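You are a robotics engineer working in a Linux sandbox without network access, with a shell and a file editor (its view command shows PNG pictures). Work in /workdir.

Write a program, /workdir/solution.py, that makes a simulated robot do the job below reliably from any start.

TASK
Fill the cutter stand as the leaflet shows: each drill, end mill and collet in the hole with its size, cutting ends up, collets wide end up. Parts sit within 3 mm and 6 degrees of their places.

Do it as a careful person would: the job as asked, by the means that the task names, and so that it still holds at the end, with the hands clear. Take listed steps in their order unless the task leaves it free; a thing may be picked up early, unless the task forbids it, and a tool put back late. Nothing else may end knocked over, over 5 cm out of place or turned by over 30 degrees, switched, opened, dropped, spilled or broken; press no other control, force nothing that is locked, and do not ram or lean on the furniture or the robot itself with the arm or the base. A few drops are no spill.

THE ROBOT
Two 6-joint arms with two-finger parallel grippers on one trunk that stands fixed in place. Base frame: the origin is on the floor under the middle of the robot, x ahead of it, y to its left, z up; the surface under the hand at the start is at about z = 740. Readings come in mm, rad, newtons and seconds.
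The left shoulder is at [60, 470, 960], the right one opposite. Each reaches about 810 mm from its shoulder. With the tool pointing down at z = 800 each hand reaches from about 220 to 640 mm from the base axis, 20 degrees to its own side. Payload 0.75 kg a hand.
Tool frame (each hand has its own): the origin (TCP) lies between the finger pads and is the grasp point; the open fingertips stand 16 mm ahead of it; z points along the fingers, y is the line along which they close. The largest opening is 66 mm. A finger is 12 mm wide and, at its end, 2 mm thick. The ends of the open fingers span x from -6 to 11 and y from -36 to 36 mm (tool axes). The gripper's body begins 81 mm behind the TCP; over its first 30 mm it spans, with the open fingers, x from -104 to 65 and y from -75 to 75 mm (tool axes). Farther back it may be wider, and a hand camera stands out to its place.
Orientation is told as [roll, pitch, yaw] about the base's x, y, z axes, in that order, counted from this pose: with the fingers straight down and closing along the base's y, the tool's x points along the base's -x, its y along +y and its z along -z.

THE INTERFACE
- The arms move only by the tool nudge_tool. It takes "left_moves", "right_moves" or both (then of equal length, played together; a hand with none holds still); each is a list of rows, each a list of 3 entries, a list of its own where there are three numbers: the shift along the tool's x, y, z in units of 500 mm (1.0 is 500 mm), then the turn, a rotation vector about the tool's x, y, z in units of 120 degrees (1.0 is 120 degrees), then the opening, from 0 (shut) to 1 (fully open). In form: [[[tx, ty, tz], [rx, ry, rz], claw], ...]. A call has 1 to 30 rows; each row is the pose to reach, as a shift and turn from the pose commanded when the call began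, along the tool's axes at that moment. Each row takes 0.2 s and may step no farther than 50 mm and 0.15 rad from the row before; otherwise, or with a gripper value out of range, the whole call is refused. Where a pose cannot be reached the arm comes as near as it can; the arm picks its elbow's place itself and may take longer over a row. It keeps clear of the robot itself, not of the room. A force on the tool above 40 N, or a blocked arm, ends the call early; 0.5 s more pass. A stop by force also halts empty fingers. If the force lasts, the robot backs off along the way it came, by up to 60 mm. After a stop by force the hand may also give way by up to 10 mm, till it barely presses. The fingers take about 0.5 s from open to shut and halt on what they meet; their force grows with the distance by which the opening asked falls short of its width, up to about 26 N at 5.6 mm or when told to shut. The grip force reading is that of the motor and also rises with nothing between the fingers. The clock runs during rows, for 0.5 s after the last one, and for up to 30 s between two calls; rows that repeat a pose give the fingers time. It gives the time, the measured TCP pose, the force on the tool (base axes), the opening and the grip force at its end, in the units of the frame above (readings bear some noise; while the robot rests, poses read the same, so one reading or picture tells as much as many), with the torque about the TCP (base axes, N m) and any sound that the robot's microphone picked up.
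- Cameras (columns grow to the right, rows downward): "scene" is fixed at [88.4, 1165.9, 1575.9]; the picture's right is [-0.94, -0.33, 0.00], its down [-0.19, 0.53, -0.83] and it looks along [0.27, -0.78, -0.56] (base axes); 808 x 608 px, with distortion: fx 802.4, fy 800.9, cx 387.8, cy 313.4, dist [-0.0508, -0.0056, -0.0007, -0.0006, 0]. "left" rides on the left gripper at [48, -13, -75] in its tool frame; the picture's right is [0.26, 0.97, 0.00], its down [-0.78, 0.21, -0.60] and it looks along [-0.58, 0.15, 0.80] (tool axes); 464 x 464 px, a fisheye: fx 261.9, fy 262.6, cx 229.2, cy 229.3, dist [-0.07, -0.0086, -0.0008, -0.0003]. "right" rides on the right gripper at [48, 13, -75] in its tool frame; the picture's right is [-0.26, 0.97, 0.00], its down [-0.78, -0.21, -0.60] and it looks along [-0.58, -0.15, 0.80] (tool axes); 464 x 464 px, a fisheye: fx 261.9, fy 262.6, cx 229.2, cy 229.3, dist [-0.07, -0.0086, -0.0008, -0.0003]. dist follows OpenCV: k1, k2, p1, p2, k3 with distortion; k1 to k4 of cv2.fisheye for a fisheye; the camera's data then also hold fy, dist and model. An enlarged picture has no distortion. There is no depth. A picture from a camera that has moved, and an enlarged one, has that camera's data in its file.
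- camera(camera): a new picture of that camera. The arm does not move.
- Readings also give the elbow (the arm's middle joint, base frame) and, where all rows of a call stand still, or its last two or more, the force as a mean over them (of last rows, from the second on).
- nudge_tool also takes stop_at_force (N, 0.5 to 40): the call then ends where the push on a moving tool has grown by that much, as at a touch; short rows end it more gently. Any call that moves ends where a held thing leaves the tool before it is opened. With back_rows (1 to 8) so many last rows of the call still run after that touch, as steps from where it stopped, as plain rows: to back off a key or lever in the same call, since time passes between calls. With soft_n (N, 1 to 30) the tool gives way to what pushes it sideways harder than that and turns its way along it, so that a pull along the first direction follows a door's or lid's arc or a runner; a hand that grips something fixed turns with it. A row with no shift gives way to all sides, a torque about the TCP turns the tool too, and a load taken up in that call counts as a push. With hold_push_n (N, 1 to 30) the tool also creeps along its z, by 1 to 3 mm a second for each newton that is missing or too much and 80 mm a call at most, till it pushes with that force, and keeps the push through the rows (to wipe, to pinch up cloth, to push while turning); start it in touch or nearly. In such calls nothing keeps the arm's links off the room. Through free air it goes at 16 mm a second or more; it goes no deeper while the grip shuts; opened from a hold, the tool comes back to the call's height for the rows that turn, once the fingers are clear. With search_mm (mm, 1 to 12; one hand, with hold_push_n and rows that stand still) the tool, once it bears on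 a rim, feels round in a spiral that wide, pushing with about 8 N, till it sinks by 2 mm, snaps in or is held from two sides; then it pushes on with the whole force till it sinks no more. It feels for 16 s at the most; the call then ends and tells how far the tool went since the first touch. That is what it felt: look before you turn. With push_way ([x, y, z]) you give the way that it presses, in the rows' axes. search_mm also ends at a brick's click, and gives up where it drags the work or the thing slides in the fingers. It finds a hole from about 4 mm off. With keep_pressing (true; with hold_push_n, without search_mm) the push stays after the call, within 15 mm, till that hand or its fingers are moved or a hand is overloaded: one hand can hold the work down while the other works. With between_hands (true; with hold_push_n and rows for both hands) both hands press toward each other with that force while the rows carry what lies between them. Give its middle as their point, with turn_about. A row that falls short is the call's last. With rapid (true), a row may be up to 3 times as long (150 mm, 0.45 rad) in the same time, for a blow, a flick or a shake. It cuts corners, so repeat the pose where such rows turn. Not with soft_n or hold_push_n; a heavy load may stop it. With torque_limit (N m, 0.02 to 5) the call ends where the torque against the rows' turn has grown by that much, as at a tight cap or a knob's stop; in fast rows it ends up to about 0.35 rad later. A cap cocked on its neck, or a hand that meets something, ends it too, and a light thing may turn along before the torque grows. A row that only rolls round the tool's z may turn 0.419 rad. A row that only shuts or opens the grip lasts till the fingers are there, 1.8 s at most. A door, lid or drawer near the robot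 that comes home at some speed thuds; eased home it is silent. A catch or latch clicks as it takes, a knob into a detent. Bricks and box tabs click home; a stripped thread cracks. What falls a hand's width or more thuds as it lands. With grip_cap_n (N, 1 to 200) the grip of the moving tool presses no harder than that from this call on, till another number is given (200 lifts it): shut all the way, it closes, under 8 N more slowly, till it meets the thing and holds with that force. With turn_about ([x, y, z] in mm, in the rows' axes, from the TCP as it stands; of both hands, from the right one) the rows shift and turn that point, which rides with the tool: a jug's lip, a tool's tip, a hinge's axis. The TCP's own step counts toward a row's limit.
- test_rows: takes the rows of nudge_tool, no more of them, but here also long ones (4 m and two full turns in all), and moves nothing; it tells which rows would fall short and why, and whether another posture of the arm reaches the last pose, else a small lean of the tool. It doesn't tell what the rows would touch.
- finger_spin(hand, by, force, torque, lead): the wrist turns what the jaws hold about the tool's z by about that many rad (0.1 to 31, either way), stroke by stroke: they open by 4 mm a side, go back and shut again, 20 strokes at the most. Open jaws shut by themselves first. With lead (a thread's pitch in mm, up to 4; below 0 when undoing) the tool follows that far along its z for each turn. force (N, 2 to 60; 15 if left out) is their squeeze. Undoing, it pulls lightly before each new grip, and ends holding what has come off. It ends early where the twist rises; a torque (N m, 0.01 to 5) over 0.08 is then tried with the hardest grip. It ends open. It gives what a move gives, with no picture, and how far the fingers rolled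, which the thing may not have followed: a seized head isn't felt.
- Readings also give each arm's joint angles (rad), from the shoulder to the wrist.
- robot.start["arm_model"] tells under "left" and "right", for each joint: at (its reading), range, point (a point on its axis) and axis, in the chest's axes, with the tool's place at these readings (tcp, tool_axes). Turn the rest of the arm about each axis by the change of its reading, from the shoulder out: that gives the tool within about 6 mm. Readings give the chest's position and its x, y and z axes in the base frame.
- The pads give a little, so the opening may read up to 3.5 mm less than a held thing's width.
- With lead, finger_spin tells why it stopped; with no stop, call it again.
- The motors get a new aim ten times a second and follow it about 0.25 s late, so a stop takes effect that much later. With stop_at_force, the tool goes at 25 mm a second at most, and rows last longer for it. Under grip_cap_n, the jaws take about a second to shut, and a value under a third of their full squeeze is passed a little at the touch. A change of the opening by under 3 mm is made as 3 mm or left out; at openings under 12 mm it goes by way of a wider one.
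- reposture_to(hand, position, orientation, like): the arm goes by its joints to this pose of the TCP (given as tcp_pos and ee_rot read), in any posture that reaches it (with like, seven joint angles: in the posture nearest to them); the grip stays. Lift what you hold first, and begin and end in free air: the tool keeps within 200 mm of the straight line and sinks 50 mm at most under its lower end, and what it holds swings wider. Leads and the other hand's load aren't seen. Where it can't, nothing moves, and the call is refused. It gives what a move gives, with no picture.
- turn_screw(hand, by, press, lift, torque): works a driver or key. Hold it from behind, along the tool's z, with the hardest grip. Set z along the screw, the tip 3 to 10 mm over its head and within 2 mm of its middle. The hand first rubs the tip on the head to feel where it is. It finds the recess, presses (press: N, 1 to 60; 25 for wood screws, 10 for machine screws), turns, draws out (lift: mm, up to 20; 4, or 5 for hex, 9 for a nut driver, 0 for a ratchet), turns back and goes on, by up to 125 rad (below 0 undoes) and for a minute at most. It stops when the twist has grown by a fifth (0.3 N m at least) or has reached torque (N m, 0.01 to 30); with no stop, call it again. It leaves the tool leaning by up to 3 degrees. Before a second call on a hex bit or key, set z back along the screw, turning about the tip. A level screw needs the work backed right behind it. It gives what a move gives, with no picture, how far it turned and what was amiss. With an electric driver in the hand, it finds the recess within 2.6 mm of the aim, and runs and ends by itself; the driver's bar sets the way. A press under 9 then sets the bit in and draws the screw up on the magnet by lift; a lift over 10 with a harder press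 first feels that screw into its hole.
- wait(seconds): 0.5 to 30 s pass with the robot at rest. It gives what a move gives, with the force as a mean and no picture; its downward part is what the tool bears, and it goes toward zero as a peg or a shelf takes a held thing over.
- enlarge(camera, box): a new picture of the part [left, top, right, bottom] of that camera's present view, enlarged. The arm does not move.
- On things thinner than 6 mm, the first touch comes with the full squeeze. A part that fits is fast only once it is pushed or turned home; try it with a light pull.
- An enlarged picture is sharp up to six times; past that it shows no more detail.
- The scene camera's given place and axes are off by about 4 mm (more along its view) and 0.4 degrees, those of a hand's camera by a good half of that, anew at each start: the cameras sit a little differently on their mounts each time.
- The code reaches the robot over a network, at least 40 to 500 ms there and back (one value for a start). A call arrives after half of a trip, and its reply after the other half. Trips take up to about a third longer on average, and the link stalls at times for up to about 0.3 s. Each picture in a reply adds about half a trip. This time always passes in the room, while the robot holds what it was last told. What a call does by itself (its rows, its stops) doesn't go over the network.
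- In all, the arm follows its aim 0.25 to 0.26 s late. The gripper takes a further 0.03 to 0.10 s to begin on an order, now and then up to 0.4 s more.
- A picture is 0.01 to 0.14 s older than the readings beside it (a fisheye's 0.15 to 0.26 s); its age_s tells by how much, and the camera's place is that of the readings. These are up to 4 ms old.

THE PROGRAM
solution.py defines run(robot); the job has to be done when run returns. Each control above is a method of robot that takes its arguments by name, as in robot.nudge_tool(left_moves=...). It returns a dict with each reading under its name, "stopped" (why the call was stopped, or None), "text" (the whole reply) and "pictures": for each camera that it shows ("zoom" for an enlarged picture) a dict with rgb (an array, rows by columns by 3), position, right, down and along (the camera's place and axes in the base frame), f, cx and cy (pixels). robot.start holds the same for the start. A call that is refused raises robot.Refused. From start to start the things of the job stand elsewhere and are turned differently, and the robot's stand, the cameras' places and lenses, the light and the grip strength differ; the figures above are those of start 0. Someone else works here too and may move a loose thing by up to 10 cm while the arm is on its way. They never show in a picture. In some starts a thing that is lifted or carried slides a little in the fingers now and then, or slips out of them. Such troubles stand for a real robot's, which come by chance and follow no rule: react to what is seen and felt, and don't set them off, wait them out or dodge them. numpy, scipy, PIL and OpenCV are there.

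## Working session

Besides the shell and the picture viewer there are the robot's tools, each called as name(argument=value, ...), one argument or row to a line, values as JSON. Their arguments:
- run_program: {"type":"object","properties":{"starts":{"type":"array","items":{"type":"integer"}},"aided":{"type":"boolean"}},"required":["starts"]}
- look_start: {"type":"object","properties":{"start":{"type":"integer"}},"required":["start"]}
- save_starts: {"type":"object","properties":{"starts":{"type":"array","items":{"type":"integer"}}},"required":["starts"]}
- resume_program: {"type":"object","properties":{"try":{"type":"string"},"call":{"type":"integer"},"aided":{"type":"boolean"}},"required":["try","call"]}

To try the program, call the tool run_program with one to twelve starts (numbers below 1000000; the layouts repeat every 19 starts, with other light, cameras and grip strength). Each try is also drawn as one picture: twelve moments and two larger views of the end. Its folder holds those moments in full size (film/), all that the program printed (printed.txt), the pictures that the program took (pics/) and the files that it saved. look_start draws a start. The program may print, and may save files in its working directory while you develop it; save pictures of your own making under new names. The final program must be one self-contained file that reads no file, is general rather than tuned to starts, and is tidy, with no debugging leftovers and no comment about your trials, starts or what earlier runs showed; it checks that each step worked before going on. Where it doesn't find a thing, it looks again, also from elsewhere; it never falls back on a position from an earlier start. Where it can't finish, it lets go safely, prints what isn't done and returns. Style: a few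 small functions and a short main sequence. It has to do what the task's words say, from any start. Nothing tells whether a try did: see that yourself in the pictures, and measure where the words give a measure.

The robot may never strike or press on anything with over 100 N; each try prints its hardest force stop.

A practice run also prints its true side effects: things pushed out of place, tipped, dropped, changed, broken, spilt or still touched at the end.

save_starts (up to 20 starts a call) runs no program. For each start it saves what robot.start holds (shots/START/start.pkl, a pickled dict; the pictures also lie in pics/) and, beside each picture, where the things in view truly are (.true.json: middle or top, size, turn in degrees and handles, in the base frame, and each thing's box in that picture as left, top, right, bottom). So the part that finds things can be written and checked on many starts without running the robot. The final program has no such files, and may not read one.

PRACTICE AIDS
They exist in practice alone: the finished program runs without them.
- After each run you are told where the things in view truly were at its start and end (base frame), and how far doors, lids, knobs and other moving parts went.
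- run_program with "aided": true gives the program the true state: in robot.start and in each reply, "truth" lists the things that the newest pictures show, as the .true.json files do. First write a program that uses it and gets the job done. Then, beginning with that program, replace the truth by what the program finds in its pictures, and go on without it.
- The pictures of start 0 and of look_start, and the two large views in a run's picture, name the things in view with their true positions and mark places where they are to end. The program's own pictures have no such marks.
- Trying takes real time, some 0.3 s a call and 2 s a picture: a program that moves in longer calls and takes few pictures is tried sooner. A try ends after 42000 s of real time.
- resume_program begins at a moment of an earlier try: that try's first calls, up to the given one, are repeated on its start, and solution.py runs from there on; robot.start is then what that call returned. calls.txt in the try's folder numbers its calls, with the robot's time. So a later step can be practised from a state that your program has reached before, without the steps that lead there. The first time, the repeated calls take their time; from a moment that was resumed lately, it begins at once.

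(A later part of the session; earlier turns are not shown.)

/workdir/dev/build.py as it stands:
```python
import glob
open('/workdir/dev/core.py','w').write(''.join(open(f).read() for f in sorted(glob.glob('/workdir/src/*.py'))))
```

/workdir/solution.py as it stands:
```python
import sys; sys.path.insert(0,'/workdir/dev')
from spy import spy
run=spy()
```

```bash
cd /workdir && sed -n 860,1310p dev/core.py
```

```text
    def go(self, T, margin=22.0):
        """Go to a pose, keeping clear of everything known."""
        way = self.route(T, margin) or self.route(T, margin / 2)
        if way is None:
            raise Trouble(f"the {self.side} arm finds no free way")
        self.swing(way)

    def slide(self, T, step=6.0, in_air=True):
        """Go to a pose along a straight line."""
        start = self.tool()
        length = np.linalg.norm((T - start)[:3, 3]) + 150 * np.linalg.norm(turn_of(T[:3, :3] @ start[:3, :3].T))
        count = int(length / step) + 2
        self.follow(self.solve(between(start, T, np.arange(1, count + 1) / count)), in_air)

    def stir(self, start, end, point):
        """Press on from one pose to another while the command circles, to shake a carried point free of friction."""
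        q, row = self.solve(between(start, end, np.linspace(0, 1, 18))), np.arange(18)
        moves = (apply(self.tool(q[0] + 1e-4 * np.eye(3, 6)), point) - apply(self.tool(q[0]), point)) / 1e-4
        radius = 5.5 * np.minimum.reduce([(row + 1) / 2, (17 - row) / 3, np.ones(18)])
        circle = radius[:, None] * (turn(EZ, 0.4 * np.pi * row) @ EX) @ inverse(moves) @ np.eye(3, 6)
        self.send(self.in_small_steps(self.aim(q + circle, np.sign(q[-1] - q[0]) * [0, 0.4, 0, 1, 1, 1])))

    def grip(self, opening):
        self.opening = float(np.clip(opening, 0, MAX_OPENING))
        self.send([self.command] * 4)

    def rest_joints(self, inward=0.0):
        return backward(self.links, pose(facing(0, 0), [270, 0, 90])) - [self.sign * inward, 0, 0, 0, 0, 0]

    def park(self):
        self.go(self.tool(self.rest_joints()))


# ---------------------------------------------------------------- a cutter in the fingers

def edge_strength(profiles, step):
    """How sharply the colour changes along each profile (rows by samples by colours), from 0 to 1."""
    slope = np.linalg.norm(np.gradient(profiles, axis=1), axis=2) / step
    return slope / (slope + 6)


def straight_edges(view, line, side, across, pixel):
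    """The straight edges beside a line of points: each one's offsets at the line's ends, and its strength."""
    step = across[1] - across[0]
    strip = view.sample(line[:, None] + across[:, None] * side)
    strength = edge_strength(strip.reshape(len(line) // 5, 5, -1, 3).mean(1), step / pixel)
    share, slants = np.linspace(-0.5, 0.5, len(strength)), np.arange(-0.8, 0.8, step / np.ptp(across) * 2) * np.ptp(across) / 2
    votes = np.mean([np.interp(across + s * slants[:, None], across, row, 0, 0) for s, row in zip(share, strength)], 0)
    peaks = np.argwhere(votes[1:-1, 1:-1] == cv2.dilate(votes, np.ones((9, 5)))[1:-1, 1:-1]) + 1
    edges = []
    for i, j in peaks[np.argsort(-votes[tuple(peaks.T)])[:12]]:
        middle = across[j] + step * vertex(*votes[i, j - 1:j + 2])
        slant = slants[i] + step * vertex(*votes[i - 1:i + 2, j])
        edges.append((middle + slant * share[[0, -1]], votes[i, j]))
    return edges


def rim_points(eye, ends, radius, angles):
    """Points on a foot's rim; the angles (degrees) count from its side toward the eye."""
    axis = axis_of(ends)
    side = unit(np.cross(axis, eye - ends[0]))
    angles = np.radians(angles)[:, None]
    return ends[0] + (radius - 0.15) * (np.cos(angles) * np.cross(side, axis) + np.sin(angles) * side)


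class ShankFit:
    """Finds a held cutter in the tool's frame, from its shank's outline and from where it was thought to be."""

    def __init__(self, part, ends, spread):
        self.prior, self.radius, self.spread = ends, part.radius, np.array(spread)
        self.slimming = 0.3 if part.kind == DRILL else -0.9  # pixels by which its outline looks too narrow
        self.reach = (5 * EZ - ends[0]) @ axis_of(ends)
        self.x = np.zeros(5)  # in spreads: shift and lean across the pads; shift, swivel and slide along them
        self.cues = {}

    def ends(self, x=None):
        across, lean, shift, swivel, slide = (self.x if x is None else x) * self.spread
        axis = axis_of(self.prior)
        pivot, normal = self.prior[0] + self.reach * axis, np.cross(axis, EY)
        R = turn(swivel * EY + lean * normal)
        return (self.prior + slide * axis - pivot) @ R.T + pivot + across * EY + shift * normal

    def misfit(self, x):
        return np.concatenate([x[:3], x[3:] / (1 + x[3:] ** 2 / 4) ** 0.25] + [cue(x) for cue in self.cues.values()])

    def add(self, name, cue):
        self.cues[name] = cue
        self.x = least_squares(self.misfit, self.x, method="lm").x

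    def use_sides(self, view, stretch, leeway):
        """Take in the two sides along a stretch of the shank, sought within leeway (mm); tells the weaker one's strength."""
        eye, ends = view.place[:3, 3], self.ends()
        axis = axis_of(ends)
        side = unit(np.cross(axis, eye - ends[0]))
        line = ends[0] + np.linspace(*stretch, 100)[:, None] * axis
        pixel = 1 / np.linalg.norm(view.pixels(line[50] + side) - view.pixels(line[50]))

        def offsets(x):
            ends = self.ends(x)
            normal = unit(np.cross(axis_of(ends), eye - ends[0]))
            toward = np.cross(normal, axis_of(ends))
            sine = self.radius / ((eye - ends[0]) @ toward)
            planes = [normal * np.sqrt(1 - sine**2) + sign * sine * toward for sign in (-1, 1)]
            return np.concatenate([(eye - line[[2, -3]]) @ n / (side @ n) for n in planes])

        def errors(expected, seen):
            """How far the middle line is off at its two ends, and the width and its taper."""
            weights = np.array([[1.25, 0, -0.5, 1], [0, 1.25, -0.5, -1], [1.25, 0, 0.5, -1], [0, 1.25, 0.5, 1]])
            return (expected - seen) @ weights / pixel - [0, 0, self.slimming, 0]

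        across = np.arange(-leeway, leeway, 0.4 * pixel)
        left, right = (straight_edges(view, line, side, across + sign * self.radius, pixel) for sign in (-1, 1))
        pairs = np.array([np.append(a, b) for a, _ in left for b, _ in right])
        strengths = np.array([(a, b) for _, a in left for _, b in right])
        choice = (-np.inf,)
        for swivel in range(-12, 13, 3) if not self.cues else [0]:
            x = self.x + [0, 0, 0, swivel, 0]
            slopes = np.array([errors(offsets(x + d), 0) - errors(offsets(x - d), 0) for d in np.eye(5) / 2])
            misses = errors(offsets(x), pairs)
            doubts = (misses @ inverse(np.eye(4) + 3 * slopes.T @ slopes) * misses).sum(1)
            worth = strengths.sum(1) - 0.04 * doubts - 0.2 * (swivel != 0)
            choice = max(choice, (worth.max(), worth.argmax(), swivel))
        self.x[3] += choice[2]
        self.add("sides", lambda x: errors(offsets(x), pairs[choice[1]]))
        return strengths[choice[1]].min()

    def scan(self, view, angle, start, stop):
        """The foot's rim about an angle, moved along the shank pixel by half pixel: its points and the edges there."""
        axis = axis_of(self.ends())
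        rim = rim_points(view.place[:3, 3], self.ends(), self.radius, angle + np.linspace(-62, 62, 25))
        pixel = 1 / np.linalg.norm(view.pixels(rim[12] + axis) - view.pixels(rim[12]))
        points = rim[:, None] + np.arange(start, stop, -0.5 * pixel)[:, None] * axis
        return points[12], view.sample(points), pixel

    def add_foot(self, view, angle, point, pixel):
        eye, axis = view.place[:3, 3], axis_of(self.ends())
        ray = unit(point - eye)
        normal = unit(axis - (axis @ ray) * ray) / (0.1 + 0.3 * pixel)
        self.add("foot", lambda x: (rim_points(eye, self.ends(x), self.radius, [angle]) - eye) @ normal)

    def use_outer_rim(self, view, leeway):
        """Take in where the foot stands out against the mat, sought within leeway (mm); tells how sharply."""
        ends = self.ends()
        angle = 0 if (view.place[:3, 3] - ends[0]) @ axis_of(ends) > 0 else 180
        points, colours, pixel = self.scan(view, angle, leeway, -leeway)
        strength = edge_strength(colours, 0.5).mean(0)
        peak = (strength - 0.15 * np.linspace(-1, 1, len(points)) ** 2).argmax()
        self.add_foot(view, angle, points[peak], pixel)
        return strength[peak]

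    def use_first_rim(self, view, inside):
        """Take in the first edge met along the plain shank, from `inside` the foot on; tells whether there is one."""
        points, colours, pixel = self.scan(view, 0, inside, -14)
        colours = cv2.GaussianBlur(colours, (0, 0), sigmaX=2.5, sigmaY=1.5)
        slope = np.median(np.linalg.norm(np.gradient(colours, axis=1), axis=2), 0)
        grain = max(np.median(slope[:len(slope) // 2]), 0.12)
        needed = np.minimum(5 + 0.6 * np.abs(np.linspace(inside, -14, len(slope))), 10)
        edges = np.flatnonzero(view.shows(points) & (slope > needed * grain))
        if len(edges):
            self.add_foot(view, 0, points[edges[0] + slope[edges[0]:edges[0] + 8].argmax()], pixel)
        return len(edges) > 0


# ---------------------------------------------------------------- choosing grasps and poses

def grasp_of(part, reach, lean, ahead=5.0):
    """A part's ends in the tool's frame: held `reach` from its foot, the fingers leaning toward the foot."""
    axis = -np.array([np.cos(np.radians(lean)), 0, np.sin(np.radians(lean))])
    return part.lying(ahead * EZ - reach * axis, axis)


def frame_of(ends, side):
    x = axis_of(ends)
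    z = unit(np.cross(x, side))
    return pose(np.array([x, np.cross(z, x), z]).T, ends[0])


def holding(ends, grasp, spin):
    """The tool poses at which a part so grasped has these ends; spin (degrees) turns the hand round it."""
    axis = axis_of(ends)
    side = EY if abs(axis[2]) > 0.9 else np.cross(EZ, axis)
    return frame_of(ends, side) @ pose(turn(EX, np.radians(spin)), np.zeros(3)) @ inverse(frame_of(grasp, EY))


def rating(arm, stages, opening, enough, but=None):
    """Above 0 where the arm can take all the poses of a move; 1 with room to spare in joints and around."""
    score = np.min([joint_room(arm.solve(T)) for T in stages], axis=0) / 0.2
    fit = np.flatnonzero(score > 0)
    if len(fit):
        balls = hand_balls(arm.sign, round(opening))
        gap = np.min([arm.clearance(T[fit], balls, but) for T in stages], axis=0) / enough - 0.15
        score[fit] = np.minimum(np.minimum(score[fit], gap), 1) + 0.05 * np.clip(np.minimum(score[fit], gap), 0, 2)
    for stop in arm.stops:
        score[(score > 0) & (np.abs(stages[0] - stop)[:, :3] < [0.2, 0.2, 0.2, 45]).all((1, 2))] *= 0.5
    return score


def pick_opening(part):
    return 2 * part.radius + (20 if part.kind == COLLET and not part.stance else 13)


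def release_opening(part):
    return 2 * part.radius + (8 if part.kind == COLLET else 11)


def pick_pose(arm, part, grasp, but=None):
    """The best pose for taking a part with this grasp, and its rating."""
    spin = np.arange(-120, 121, 10.0) if part.stance else np.arange(-30, 31, 5.0)
    T = holding(part.ends, grasp, spin)
    score = rating(arm, [T, shifted(T, 15 * EZ), shifted(T, 40 * EZ)], pick_opening(part), 4.0, but or part)
    score -= np.abs(spin) * (0.0005 if part.stance else 0.008)
    return T[score.argmax()], score.max()


def put_pose(arm, part, grasp, ends):
    """The best pose for standing a part so grasped at these ends, and its rating."""
    spin = np.arange(-90, 91, 5.0)
    T = holding(ends, grasp, spin)
    stages = [T, shifted(T, (HOLE_DEPTH[part.kind] + 14) * EZ), drawn_back(T, 35)]
    score = rating(arm, stages, release_opening(part), 4.0 if part.kind == COLLET else 8.0, part)
    score -= np.abs(spin) * 0.001
    return T[score.argmax()], score.max()


def grasps(part):
    """Grasps with which a part can be stood in its hole."""
    if part.kind == COLLET and part.stance:
        return [grasp_of(part, 31, lean) for lean in (80, 70, 60, 50, 40)]
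    if part.kind == COLLET:
        return [grasp_of(part, 26, lean, ahead) for lean in (36, 44, 52) for ahead in (8, 11)]
    reaches = (44, 50, 56, 62, 70) if part.kind == DRILL else part.length * np.array([0.915, 0.86, 0.8])
    return [grasp_of(part, reach, lean) for reach in reaches for lean in (24, 28, 32, 36, 42)]


def passing_grasps(part, ahead):
    """Grasps for moving a part; on a cutter they leave room for the other hand."""
    if part.kind == COLLET and part.stance < 0:
        return [grasp_of(part, 18.5, lean, ahead) for lean in ((-46,) if ahead < 11 else (-46, -70, -90, -115))]
    if part.kind == COLLET:
        return grasps(part) + [grasp_of(part, 25, lean, ahead) for lean in (-32, -12, 8, 22) if not part.stance]
    if part.kind == MILL:
        return [grasp_of(part, part.length / 2 + along, lean, ahead) for along in (-3, -1, 1, 3) for lean in (0, -10, -20, -30)]
    return [grasp_of(part, max(part.length / 2 + 6, 72) + along, lean, ahead) for along in (0, 4, 8) for lean in (20, 10, 0, -10)]


def hand_gaps(giver, taker, grasp, turns):
    """The room between the two hands on one part, for each turn (degrees) of the taker round it.

    Fingers that open along the same line could push each other off the part, so they need more.
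    """
    T = holding(giver.grasp, grasp, turns)
    balls = hand_balls(taker.sign, round(pick_opening(giver.held)))
    theirs = hand_balls(giver.sign, round(release_opening(giver.held)))
    stages = T, drawn_back(T, 20), shifted(T, 20 * EZ)
    gaps = np.min([ball_gap(apply(P, balls[:, :3]), balls[:, 3], theirs).min(-1) for P in stages], axis=0)
    return gaps - 4 * T[:, 1, 1] ** 2


def best_offer(giver, taker):
    """The best rating and grasp with which the other hand can take a held cutter and stand it in its hole."""
    part, turns = giver.held, np.arange(0, 360, 30.0)
    return best((min(put_pose(taker, part, g, part.home())[1], hand_gaps(giver, taker, g, turns).max() / 8 - 0.2), g)
                for g in grasps(part))


def meeting(giver, taker, grasp):
    """The giver's pose, and the taker's as seen from the giver, for handing a part over low above the mat."""
    spin = np.arange(0, 360, 15.0)
    offers = holding(giver.grasp, grasp, spin)
    gaps = np.clip(hand_gaps(giver, taker, grasp, spin) / 8 - 0.2, -1, 1)
    middle = np.clip((giver.root(giver.errors) + taker.root(taker.errors))[1, 3] / 2, -100, 100)
    yaw, tilt, roll, x, y, z = choices(giver.sign * np.arange(-110, -19, 15), np.arange(30, 91, 15),
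                                       np.arange(-120, 121, 20), [-120], middle + np.array([-60, 0]), [140, 190])
    G = pose(facing(yaw, tilt, roll), np.c_[x, y, z])
    T = G[:, None] @ offers[gaps > 0]
    rooms = [np.minimum(joint_room(arm.solve(P)), joint_room(arm.solve(drawn_back(P, 60))))
             for arm, P in ((giver, G[:, None]), (taker, T))]
    score = np.minimum(np.minimum(*rooms) / 0.3, gaps[gaps > 0]) - (np.abs(roll) / 600 + z / 500)[:, None]
    for i, k in zip(*np.unravel_index(np.argsort(-score, axis=None)[:300], score.shape)):
        if min(rooms[0][i, 0], rooms[1][i, k]) > 0 and all(
                arm.clearance(np.array([P, drawn_back(P, 60)]), arm.balls()).min() > 28
                for arm, P in ((giver, G[i]), (taker, T[i, k]))):
            return G[i], offers[gaps > 0][k]
    raise Trouble("the hands cannot meet")


# ---------------------------------------------------------------- getting to know the place

def locate_board(robot, arms):
    """Find the board in the scene camera's pictures; while the arms hide much of it, turn them and look again."""
    views = []
    for inward in (0, 0.8, -0.7):
        for arm in arms:
            arm.swing([arm.rest_joints(inward)])
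        picture = robot.camera(camera="scene")["pictures"]["scene"]
        views.append(View(picture, camera_pose(picture)))
        score, stand = find_board(views)
        if score > 0.6:
            break
    if score < 0.3:
        raise Trouble("the board is not to be seen")
    for arm in arms:
        arm.swing([arm.rest_joints()])
        arm.base = inverse(stand)


def label_view(arm, visited):
    """A pose that looks at the stand from a posture as unlike the visited ones as can be."""
    yaw, tilt, roll, y, height = choices(np.arange(-70, 71, 20), [-20, 0, 20, 40], [-30, 0, 30], [-70, 0, 70], [120, 180])
    R = facing(yaw, tilt, roll)
    sight = R @ [0.05, 0, 1]
    T = pose(R, np.c_[0 * y - 20, y, 0 * y + 36] + sight / np.minimum(sight[:, 2:], -0.3) * height[:, None])
    q = arm.solve(T)
    fit = (joint_room(q) > 0.15) & (T[:, 0, 3] < 20) & (np.abs(q[:, 3]) < 1.7) & (np.abs(q[:, 5]) < 2.2)
    fit[fit] = arm.clearance(T[fit], arm.balls()) > 45
    if not fit.any():
        raise Trouble(f"the stand is out of the {arm.side} hand's reach")
    if visited:
        worth = np.linalg.norm((q[:, None] - visited) * [2, 2, 1, 1, 1, 0.7], axis=2).min(1)
    else:
        worth = 0.2 * height - np.abs(tilt - 10) - np.abs(roll) - 0.3 * np.abs(yaw) - 0.1 * np.abs(y)
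    return T[fit][worth[fit].argmax()]


def calibrate(arm):
    """Learn from the stand's labels where the hand truly is when the motors tell a pose."""
    visited = []
    while len(arm.sightings) < 9 and len(visited) < 20:
        T = label_view(arm, visited)
        visited.append(arm.solve(T))
        try:
            arm.go(T, margin=40)
        except Trouble as trouble:
            print(f"Leaving out a view of the stand: {trouble}")
            continue
        view = arm.look()
        if not (len(arm.sightings) > 2 and arm.learn(view, (8, 3), 5)):
            arm.learn(view, (40, 8, 3), 6)
    if len(arm.sightings) < 6:
        raise Trouble(f"the {arm.side} hand cannot read the stand's labels")


# ---------------------------------------------------------------- looking for the parts

# Places to look at: the drills' rack, then the whole mat
SPOTS = np.array([[-40, 230], [-40, 335]] + [[x, y] for y in (-320, -200, -70, 100, 300) for x in (50, -110)], float)


def view_pose(arm, spot):
    """The best pose for looking down on a spot of the mat, and its rating."""
    yaw, tilt, far = choices(np.arange(-60, 61, 20), np.arange(0, 51, 10), [230, 280])
    R = facing(yaw, tilt)
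    T = pose(R, np.append(spot, 18) - far[:, None] * (R @ [-0.05, 0, 1]) - R @ arm.eye()[:3, 3])
    room = np.minimum(joint_room(arm.solve(T)) / 0.15, arm.clearance(T, arm.balls()) / 30 - 1)
    score = np.minimum(room, 1) - tilt / 100 - np.abs(yaw) / 300 + far / 500
    return T[score.argmax()], score.max()


def box_round(ends, margin):
    return (ends[:, None] + margin * np.vstack([np.eye(3), -np.eye(3)])).reshape(-1, 3)


def explained(view, point, parts):
    """Whether what shows at a point is one of these parts."""
    sight = np.linspace(view.place[:3, 3], at_height(view, point, 0), 150)
    return any(rod_distance(sight, p.ends, p.radius).min() < 2 for p in parts if p.ends is not None)


def on_sight(arm, point, height):
    """Where the hand camera's line of sight through a point comes down to a height above the mat or the wood."""
    eye = (arm.tool() @ arm.eye())[:3, 3]
    sight = eye + np.linspace(0, eye[2] / (eye - point)[2], 1000)[:, None] * (point - eye)
    return sight[np.argmax(sight[:, 2] < floor_under(sight) + height)]


def identify_collet(arm, top):
    """Tell from a close picture which collet stands here and which end is up, and note its place."""
    view = arm.zoom(box_round(top[None], 17), 40)
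    for top, bore, _ in find_bores(view, top, 5, 0.35)[:1]:
        wide_end_up = slit_depth(view, top, bore) > 0.01
        size = bore if wide_end_up else bore + 0.5
        part = min((p for p in arm.parts if p.kind == COLLET), key=lambda p: abs(p.size - size))
        if not part.seated:
            part.ends = part.lying(top - part.length * EZ, EZ) if wide_end_up else part.lying(top, -EZ)
            return part


def locate_fallen(arm, middle, reach):
    """The score and the ends of a collet that lies on its side within reach of a point."""
    return find_fallen(arm.zoom(box_round(middle[None], 20 + reach), 40), middle, reach, 0.4)


def resting_ends(arm, view, ends, part):
    """The true ends of a cutter that is seen at these: in a rack's grooves, or as low as other things let it lie."""
    racked = at_height(view, ends, 11.8 + 0.707 * part.size)
    line, in_groove = np.linspace(*racked, 60), np.abs(racked[:, 1:2] - GROOVES).max(0).min() < 6
    if in_groove and any(all(within(line, rail).any() for rail in rails) for rails in RAILS.values()):
        return racked
    heights = np.transpose(choices(*[part.radius + np.arange(0, 70, 1.5)] * 2))
    tries = at_height(view, ends, heights[..., None])
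    lines = np.linspace(tries[:, 0], tries[:, 1], 40, axis=1)
    gaps = [lines[..., 2] - floor_under(lines) + 0.7]
    gaps += [rod_distance(lines, ends, radius) + 2 for ends, radius in arm.obstacles(part) if axis_of(ends)[2] < 0.9]
    return tries[np.argmin(heights.mean(1) + 20 * np.maximum(part.radius - np.min(gaps, axis=(0, 2)), 0))]


def identify_cutter(arm, bar):
    """Tell from a close picture, by its colour, length and width, which cutter a bar is, and note its place."""
    view = arm.zoom(box_round(bar.ends, 16))
    bar = trace_bar(view, bar.ends.mean(0), axis_of(bar.ends))
    if bar is None or not bar.whole:
        return None
    places = {p: resting_ends(arm, view, bar.ends, p) for p in arm.parts
              if p.kind == (MILL if bar.gold else DRILL) and not p.seated}

    def misfit(part):
        length = np.linalg.norm(np.diff(places[part], axis=0))
        return np.hypot((length + 1 - part.length) / 2, (bar.width + 1 - part.size) / 1.5)

    part = min(places, key=misfit, default=None)
    if part and misfit(part) < 3:
        part.ends = part.lying(places[part][0], axis_of(places[part]))
        return part


def look_at(arms, spot, known):
    """Look down on a spot and note the loose parts there; those that are in the set `known` are passed over."""
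    arm = max(arms, key=lambda a: view_pose(a, spot)[1])
    arm.other.park()
    arm.grip(MAX_OPENING)
    arm.go(view_pose(arm, spot)[0], margin=30)
    view = arm.look()
    arm.learn(view, least=4)
    for top, _, _ in find_bores(view, np.append(spot, LENGTHS[COLLET, 6]), 150, 0.8):
        if not explained(view, top, known):
            raised = on_sight(arm, top, top[2])
            known |= {identify_collet(arm, raised if within(raised, STEPS, -6) else top)} - {None}
    for bar in find_bars(view, np.append(spot, 18), 170):
        new = [not explained(view, point, known) for point in np.linspace(*bar.ends, 7)]
        if bar.whole and np.linalg.norm(np.diff(bar.ends, axis=0)) > 48 and sum(new) > 3:
            known |= {identify_cutter(arm, bar)} - {None}
    return arm, view


def look_for_fallen(arm, view, spot, known, part):
    """See whether a lump of steel in a view is the missing collet, lying on its side."""
    for point in find_lumps(view, np.append(spot, 12), 130):
        if part.ends is None and not explained(view, point, known):
            score, ends = locate_fallen(arm, on_sight(arm, point, 12), 12)
            part.ends = ends if score > 0.44 else None
```

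```bash
cd /workdir && sed -n 1310,1760p dev/core.py
```

```text
def search(arms, wanted, spots):
    """Look at one spot after the other till all the wanted parts are found."""
    known = {p for p in arms[0].parts if p.seated}
    for spot in spots:
        if all(p.ends is not None for p in wanted):
            return
        try:
            arm, view = look_at(arms, spot, known)
            if [p.kind for p in wanted] == [COLLET]:
                look_for_fallen(arm, view, spot, known, *wanted)
        except Trouble as trouble:
            print(f"Could not look at a part of the mat: {trouble}")


# ---------------------------------------------------------------- checks

IN_HAND_SPREAD = [1.2, 0.015, 1.3, 0.035, 1.5]


def fits_gap(arm, part, slack=2.5):
    return abs(arm.reading("finger_gap") + 1.2 - 2 * part.radius) < (3.0 if part.kind == COLLET else slack)


def check_place(arm, part, T):
    """From above the pose T for taking a part, see that it is still there, and just where."""
    view = arm.look()
    if part.kind == COLLET and part.stance:
        found = find_bores(view, max(part.ends, key=EZ.dot), 12, 0.5)
        if found and identify_collet(arm, found[0][0]) is part:
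            return
    elif part.kind == COLLET:
        score, ends = locate_fallen(arm, part.ends.mean(0), 6)
        if score > 0.3 and axis_of(ends) @ axis_of(part.ends) > 0.9:
            part.ends = ends
            return
    else:
        fit = ShankFit(part, apply(inverse(T), part.ends), [2, 0.02, 0.7, 0.01, 2])
        if fit.use_sides(view.told_in(T), (2, 25), 5) > 0.45 and fit.use_outer_rim(view.told_in(T), 7) > 0.55:
            part.ends = apply(T, fit.ends())
            return
    found_here_again = part.lost_at is not None and np.linalg.norm(part.ends.mean(0)[:2] - part.lost_at) < 3
    if not found_here_again:
        part.lose()
        raise Trouble(f"the {part} is not where it was")


def check_held(arm):
    if not fits_gap(arm, arm.held):
        raise Trouble(f"the {arm.held} has left the fingers")


def shank_view(arm):
    """A close picture of the held cutter's shank, told in the tool's frame."""
    shank = apply(arm.tool(), arm.grasp[0] + np.outer([-8, 30], axis_of(arm.grasp)))
    view = arm.zoom(box_round(shank, arm.held.radius + 4))
    return view.told_in(view.tool)


def measure_shank(view, part, grasp):
    """A held cutter's ends in the tool's frame; None if its shank is not made out."""
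    fit = ShankFit(part, grasp, IN_HAND_SPREAD)
    length = min(30, fit.reach - 9)
    fit.use_sides(view, (length / 3, length), 4.5)
    for leeway in (2.5, 1.2):
        if not fit.use_first_rim(view, 0.65 * length):
            return None
        strength = fit.use_sides(view, (2, length), leeway)
    return fit.ends() if strength > 0.35 else None


def measure_collet(view, grasp):
    """A held collet's ends in the tool's frame, from where along its axis its rings show."""
    field = edge_field(view.rgb)

    def match(ends):
        rings = collet_edges(view.place[:3, 3], ends)[:len(COLLET_RINGS), 1:-1]
        places, weights = pieces(view.pixels(rings)[..., ::-1])
        return (field[tuple(places.T)] @ weights).real

    return max((grasp - slide * axis_of(grasp) for slide in np.arange(-5, 14, 0.25)), key=match)


def check_grasp(arm):
    """See that the part is still held, and measure how it lies in the fingers; if in doubt, from elsewhere too."""
    for shift in ([-6, 0, 14], [6, 0, 14], None):
        view, before = arm.look(), arm.grasp
        arm.learn(view, least=2)
        check_held(arm)
        if arm.held.kind == COLLET:
            ends = measure_collet(view.told_in(view.tool), before)
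        else:
            ends = measure_shank(shank_view(arm), arm.held, before)
        if ends is not None:
            arm.grasp = ends
        if shift is None or ends is not None and np.linalg.norm(ends[0] - before[0]) < 3.5:
            return
        arm.slide(shifted(arm.tool(), shift))


def has_swivelled(arm):
    """Whether a cutter that should be part way into its hole has turned in the fingers instead."""
    if arm.held.kind == COLLET:
        return False
    fit = ShankFit(arm.held, arm.grasp, IN_HAND_SPREAD)
    fit.use_sides(shank_view(arm), (15, min(35, fit.reach - 7)), 4.5)
    return axis_of(fit.ends()) @ axis_of(arm.grasp) < np.cos(0.18)


def shows_seated(arm, part):
    """Whether the hand's camera shows a part standing in its hole."""
    view, home = arm.look(), part.home()
    if part.kind == COLLET:
        found = find_bores(arm.zoom(box_round(home[1:], 17), 40), home[1], 4, 0.35)
        return any(abs(bore - part.size) < 1 for _, bore, _ in found)
    if part.kind == MILL:
        flutes = np.linspace(home[1] - 13 * EZ, home[1] - 3 * EZ, 10)[:, None] + np.outer(np.linspace(-2, 2, 9), EY)
        return metal(view, flutes)[1].mean() > 0.4
    fit = ShankFit(part, apply(inverse(view.tool), [part.hole, home[1]]), [0.8, 0.015, 0.8, 0.015, 0.1])
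    return fit.use_sides(view.told_in(view.tool), (2, 40), 2.5) > 0.64


def check_seat(arm, part):
    """From beside a part's hole, and if in doubt from higher up, see whether it stands there."""
    part.seated = shows_seated(arm, part)
    if not part.seated:
        arm.slide(shifted(arm.tool(), 20 * EZ))
        part.seated = shows_seated(arm, part)
    part.ends = part.home() if part.seated else None


def look_in_hole(arms, part):
    """See whether a lost part has ended up in its hole."""
    standing = Part(part.kind, part.size, part.home())
    _, T, arm = best((*put_pose(arm, part, g, standing.ends)[::-1], arm) for arm in arms for g in grasps(standing))
    arm.other.park()
    arm.grip(release_opening(part))
    arm.go(drawn_back(T, 50))
    check_seat(arm, part)


def find_again(arms, part):
    """Look for a part where it was last known, and from there outward."""
    middle = np.zeros(2) if part.lost_at is None else np.clip(part.lost_at, *MAT[:, :2])
    spots = np.vstack([SPOTS, SPOTS + [25, 50], middle])
    spots = spots[np.argsort(np.linalg.norm(spots - middle, axis=1))]
    if part.kind != COLLET:
        search(arms, [part], spots[:3])
    if part.ends is None and np.linalg.norm(middle - part.hole[:2]) < 30:
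        look_in_hole(arms, part)
    search(arms, [part], spots)
    if part.ends is None:
        raise Trouble(f"the {part} is not to be found")


# ---------------------------------------------------------------- handling a part

# Where to aim beside a hole's middle, try after try: along the fingers and across them
ASIDES = [(0, 0), (0, 0), (1.3, 0), (-1.3, 0), (0, 1.2), (0, -1.2), (2.5, 0), (-2.5, 0)]
PUSH_DRIFT = 0.7  # how far the soft arm strays outward as it goes down


def close_on(arm, part):
    """Shut the fingers on a part and check by their gap that they have it."""
    arm.grip(0)
    if not fits_gap(arm, part, 3.0 if arm.other.held is part else 1.2):
        gap = arm.reading("finger_gap")
        arm.grip(pick_opening(part))
        arm.slide(drawn_back(arm.tool(), 45))
        if arm.other.held is not part:
            part.lose()
        raise Trouble(f"the fingers shut to {gap} mm on the {part}")
    arm.held, arm.grasp = part, apply(inverse(arm.tool()), part.ends) * [1, 0, 1]


def let_go(arm, back=35):
    """Open the fingers and draw them off the part."""
    part, arm.held = arm.held, None
    arm.grip(release_opening(part))
    arm.slide(drawn_back(arm.tool(), back))


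def take(arm, part, grasp):
    """Pick a part up from where it lies or stands."""
    arm.other.park()
    arm.grip(pick_opening(part))
    T = pick_pose(arm, part, grasp)[0]
    arm.go(shifted(T, 35 * EZ))
    check_place(arm, part, T)
    T, score = pick_pose(arm, part, grasp)
    if score < -0.1:
        raise Trouble(f"there is no room to take the {part}")
    arm.slide(shifted(T, 12 * EZ))
    near_floor = apply(T, 16 * EZ)[2] - floor_under(T[:3, 3]) < 3
    arm.slide(shifted(T, -2 * near_floor * EZ), 4, in_air=not near_floor)
    close_on(arm, part)
    part.first_place = part.ends if part.first_place is None else part.first_place
    arm.slide(shifted(T, 40 * EZ), in_air=False)
    check_held(arm)


def hand_over(giver, taker):
    """Pass a cutter from one hand to the other."""
    part = giver.held
    G, offer = meeting(giver, taker, best_offer(giver, taker)[1])
    giver.go(G)
    check_grasp(giver)
    T = giver.tool() @ offer
    taker.grip(pick_opening(part))
    taker.go(drawn_back(T, 45))
    check_held(giver)
    taker.slide(drawn_back(T, 15))
    taker.slide(T, 4)
    part.ends = apply(giver.tool(), giver.grasp)
    close_on(taker, part)
    let_go(giver, 55)
    check_held(taker)
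    giver.park()


def sink(arm, T, slack):
    """Lower the held part to a pose, stirring it where it catches; tells whether it got within slack of it."""
    def lag():
        return apply(arm.tool() - T, arm.grasp[0])[2]

    arm.slide(T, 2.5, in_air=False)
    if lag() > slack:
        arm.stir(shifted(T, 2 * EZ), shifted(T, -2 * EZ), arm.grasp[0])
    check_held(arm)
    return lag() < slack


def enter_hole(arm, mouth):
    """From the pose with the part's foot in its hole's mouth, get it 11 mm in; tells whether it went."""
    arm.slide(shifted(mouth, 5 * EZ), 3)
    return sink(arm, shifted(mouth, -6 * EZ), 2.3) and sink(arm, shifted(mouth, -11 * EZ), 4)


def reachable_put(arm, ends):
    T, score = put_pose(arm, arm.held, arm.grasp, ends)
    if score < -0.1:
        raise Trouble(f"the {arm.held} cannot be stood up as it is held")
    return T


def lower_home(arm):
    """From above its hole, bring the held part down into it; tells whether it went."""
    part = arm.held
    for attempt, (along, across) in enumerate(ASIDES):
        check_grasp(arm)
        H = reachable_put(arm, part.home())
        aside = (along * np.cross(H[:3, 1], EZ) + across * H[:3, 1]) * (2 if part.kind == COLLET else 1)
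        mouth = shifted(H, HOLE_DEPTH[part.kind] * EZ + aside + PUSH_DRIFT * arm.inward(H))
        if enter_hole(arm, mouth) and (attempt > 3 or not has_swivelled(arm)):
            if part.kind != COLLET:
                sink(arm, shifted(H, 3 * EZ), 8)
            return True
        arm.slide(shifted(mouth, 12 * EZ), 4, in_air=False)
    return False


def insert(arm):
    """Stand the held part in its hole."""
    part = arm.held
    arm.other.park()
    arm.go(shifted(reachable_put(arm, part.home()), (HOLE_DEPTH[part.kind] + 12) * EZ))
    if not lower_home(arm):
        if part.kind == COLLET:
            set_down(arm)
        raise Trouble(f"the {part} does not go into its hole")
    part.ends, part.lost_at = part.home(), part.hole[:2]
    let_go(arm)
    check_seat(arm, part)
    if not part.seated:
        raise Trouble(f"the {part} does not stand in its hole")


def best_pick(arms, part, but):
    """The best rating, arm and grasp for picking a part up to move it; shallow grasps only where deep ones do not fit."""
    return best((min(pick_pose(arm, part, g, but)[1], most), arm, g) for arm in arms
                for ahead, most in ((8, 2), (11, 0.14), (14, 0.12)) for g in passing_grasps(part, ahead))


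def best_way(arms, part, but):
    """The best rating, arm and grasp for taking a part so that it gets home without being put down."""
    puts = [(put_pose(arm, but, g, part.home())[1], arm, g) for arm in arms for g in grasps(part)]
    way = best((min(score, pick_pose(arm, part, g, but)[1]), arm, g) for score, arm, g in puts)
    givers = [arm for arm in arms if any(score > 0 and taker is not arm for score, taker, _ in puts)]
    if way[0] < 0.3 and part.kind != COLLET and givers:
        return best([way, best_pick(givers, part, but)])
    return way


def relay_spot(arm):
    """The ends at which a hand can best put its part down, so that it can be brought home from there."""
    part = arm.held

    def worth(ends, most):
        moved, line = Part(part.kind, part.size, ends), np.linspace(*ends, 9)
        room = min([rod_distance(line, *rod).min() for rod in arm.obstacles(part)] + [99])
        here = min(pick_pose(arm, moved, arm.grasp, part)[1], room / 45 - 0.3)
        onward = best_way([arm, arm.other], moved, part)[0] if here > 0 else here
        return min(here, max(onward, 0.01 * here), most) + 0.01 * min(here, onward)

    if part.kind == COLLET:
        steady = [part.lying(np.array([x, y, 0.0]), EZ)[::part.stance or 1]
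                  for x in (-120, -150) for y in range(-150, 121, 45)]
        rolling = [fallen_collet([-125, y, 12], heading) for y in (-100, -30, 40, 110) for heading in (80, 180, 280)]
    else:
        steady = [part.first_place]
        rolling = [part.lying(np.array([-130, y - way * part.length / 2, part.radius]), way * EY)
                   for y in (-90, 0, 70) for way in (-1, 1)]
    return best([(worth(ends, 2), ends) for ends in steady] + [(worth(ends, 0.1), ends) for ends in rolling])[1]


def set_down(arm):
    """Put the held part down in a free place."""
    part, ends = arm.held, relay_spot(arm)
    T = pick_pose(arm, Part(part.kind, part.size, ends), arm.grasp, part)[0]
    arm.other.park()
    arm.go(shifted(T, 25 * EZ))
    check_held(arm)
    arm.slide(shifted(T, -1.0 * EZ), 3, in_air=False)
    part.ends = ends
    let_go(arm)


def fetch(arms, part):
    """Pick a part up: so that it can be brought home, else so that it can be put down in a better place."""
    way = best_way(arms, part, part)
    if way[0] < (0.3 if part.kind == COLLET else 0):
        way = best([way, best_pick(arms, part, part)])
    score, arm, grasp = way
    if score > 0:
        take(arm, part, grasp)
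        return
    near = [p for p in arm.parts if p.kind == COLLET and p is not part and p.ends is not None and not p.seated
            and rod_distance(p.ends[1], part.ends, part.radius) < 60]
    if not near:
        raise Trouble(f"no hand can take the {part}")
    persist(step_aside, arms, min(near, key=lambda p: rod_distance(p.ends[1], part.ends, part.radius)))


def holder(arms, part):
    return next((arm for arm in arms if arm.held is part), None)


def step_home(arms, part):
    """Do what brings a part nearer to its hole; tells whether it is there."""
    arm = holder(arms, part)
    if arm is None:
        (find_again if part.ends is None else fetch)(arms, part)
    elif put_pose(arm, part, arm.grasp, part.home())[1] > 0.1:
        insert(arm)
    elif part.kind != COLLET and best_offer(arm, arm.other)[0] > 0:
        hand_over(arm, arm.other)
    else:
        set_down(arm)
    return part.seated


def step_aside(arms, part):
    """Do what brings a collet out of the way; tells whether it is there."""
    arm = holder(arms, part)
    if arm:
        set_down(arm)
    elif part.ends is None:
        find_again(arms, part)
    else:
        _, taker, grasp = best_pick(arms, part, part)
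        take(taker, part, grasp)
    return arm is not None


def recover(arms):
    """After a step has failed: note what has left the fingers, and lift the hands clear."""
    for arm in arms:
        arm.reply = arm.robot.wait(seconds=0.5)
        if arm.held and not fits_gap(arm, arm.held, 3.0):
            part, arm.held = arm.held, None
            if arm.other.held is not part:
                part.ends = apply(arm.tool(), arm.grasp)
                part.lose()
    for arm in sorted(arms, key=lambda a: a.held is not None):
        if arm.leeway(arm.joints()) < 8:
            arm.slide(shifted(arm.tool(), 35 * EZ) if arm.held else drawn_back(arm.tool(), 40), in_air=False)


def persist(step, arms, part):
    """Repeat a step till it tells that it is done; after too many tries or troubles, put the part down and give up."""
    troubles = 0
    for tries in range(30):
        try:
            if troubles < 6 and tries < 24:
                if step(arms, part):
                    return
            elif holder(arms, part):
                set_down(holder(arms, part))
        except Trouble as trouble:
            print(f"Trouble: {trouble}")
            troubles += 1
            with contextlib.suppress(Trouble):
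                recover(arms)
    if holder(arms, part):
        raise Trouble(f"there is no safe place for the {part}")


# ---------------------------------------------------------------- the job

ORDER = ([(DRILL, size) for size in (9, 8, 7, 6, 12, 11, 10)] + [(MILL, size) for size in range(16, 5, -2)]
         + [(COLLET, size) for size in range(6, 17, 2)])


def behind_stand(part):
    """Whether a part is a collet that the cutters would shut in, once they stand."""
    return part.kind == COLLET and part.ends is not None and part.ends[0, 0] > 0 and abs(part.ends[0, 1]) < 175


def fill_stand(robot, arms, parts):
    locate_board(robot, arms)
    for arm in arms:
        calibrate(arm)
        arm.park()
    search(arms, parts, SPOTS)
    for part in filter(behind_stand, parts):
        persist(step_aside, arms, part)
    for part in parts + parts:  # one that was hidden or shut in gets a second turn
        if not part.seated:
            persist(step_home, arms, part)


def run(robot):
    parts = [Part(*name) for name in ORDER]
    left, right = arms = [Arm(robot, side, parts) for side in ("left", "right")]
    left.other, right.other = right, left
    try:
        fill_stand(robot, arms, parts)
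    except (Trouble, robot.Refused) as trouble:
        print(f"Giving up: {trouble}")
    for arm in arms:
        with contextlib.suppress(Trouble, robot.Refused):
            arm.park()
    missing = [str(part) for part in parts if not part.seated]
    print(f"Not in the stand: {', '.join(missing)}" if missing else "All parts stand in their holes.")
```

```bash
cd /workdir && python3 dev/build.py && cp dev/core.py solution.py && cp -r src src_033 && python3 -c "import solution; print('ok')" && cat dev/sum.py
```

```text
ok
"""usage: sum.py NNN - a short account of each try of a batch"""
import sys,glob,re,numpy as np
for r in sorted(glob.glob(f'/workdir/runs/{sys.argv[1]}_*')):
    t=open(r+'/out.txt').read().split('\n')
    print(r.split('/')[-1],'retries',sum('sink False' in l or 'swivelled True' in l for l in t),'handovers',sum('hand over' in l for l in t),'set downs',sum('set down' in l for l in t))
    for l in t:
        m=re.search(r'moved \[(.*?)\]',l)
        if 'PRINT' in l or '!!' in l or 'Error' in l or ('seated' in l and 'False' in l) or 'norim' in l or (m and np.linalg.norm(np.array(m.group(1).split(),float))>5): print('   ',l[:150])
```

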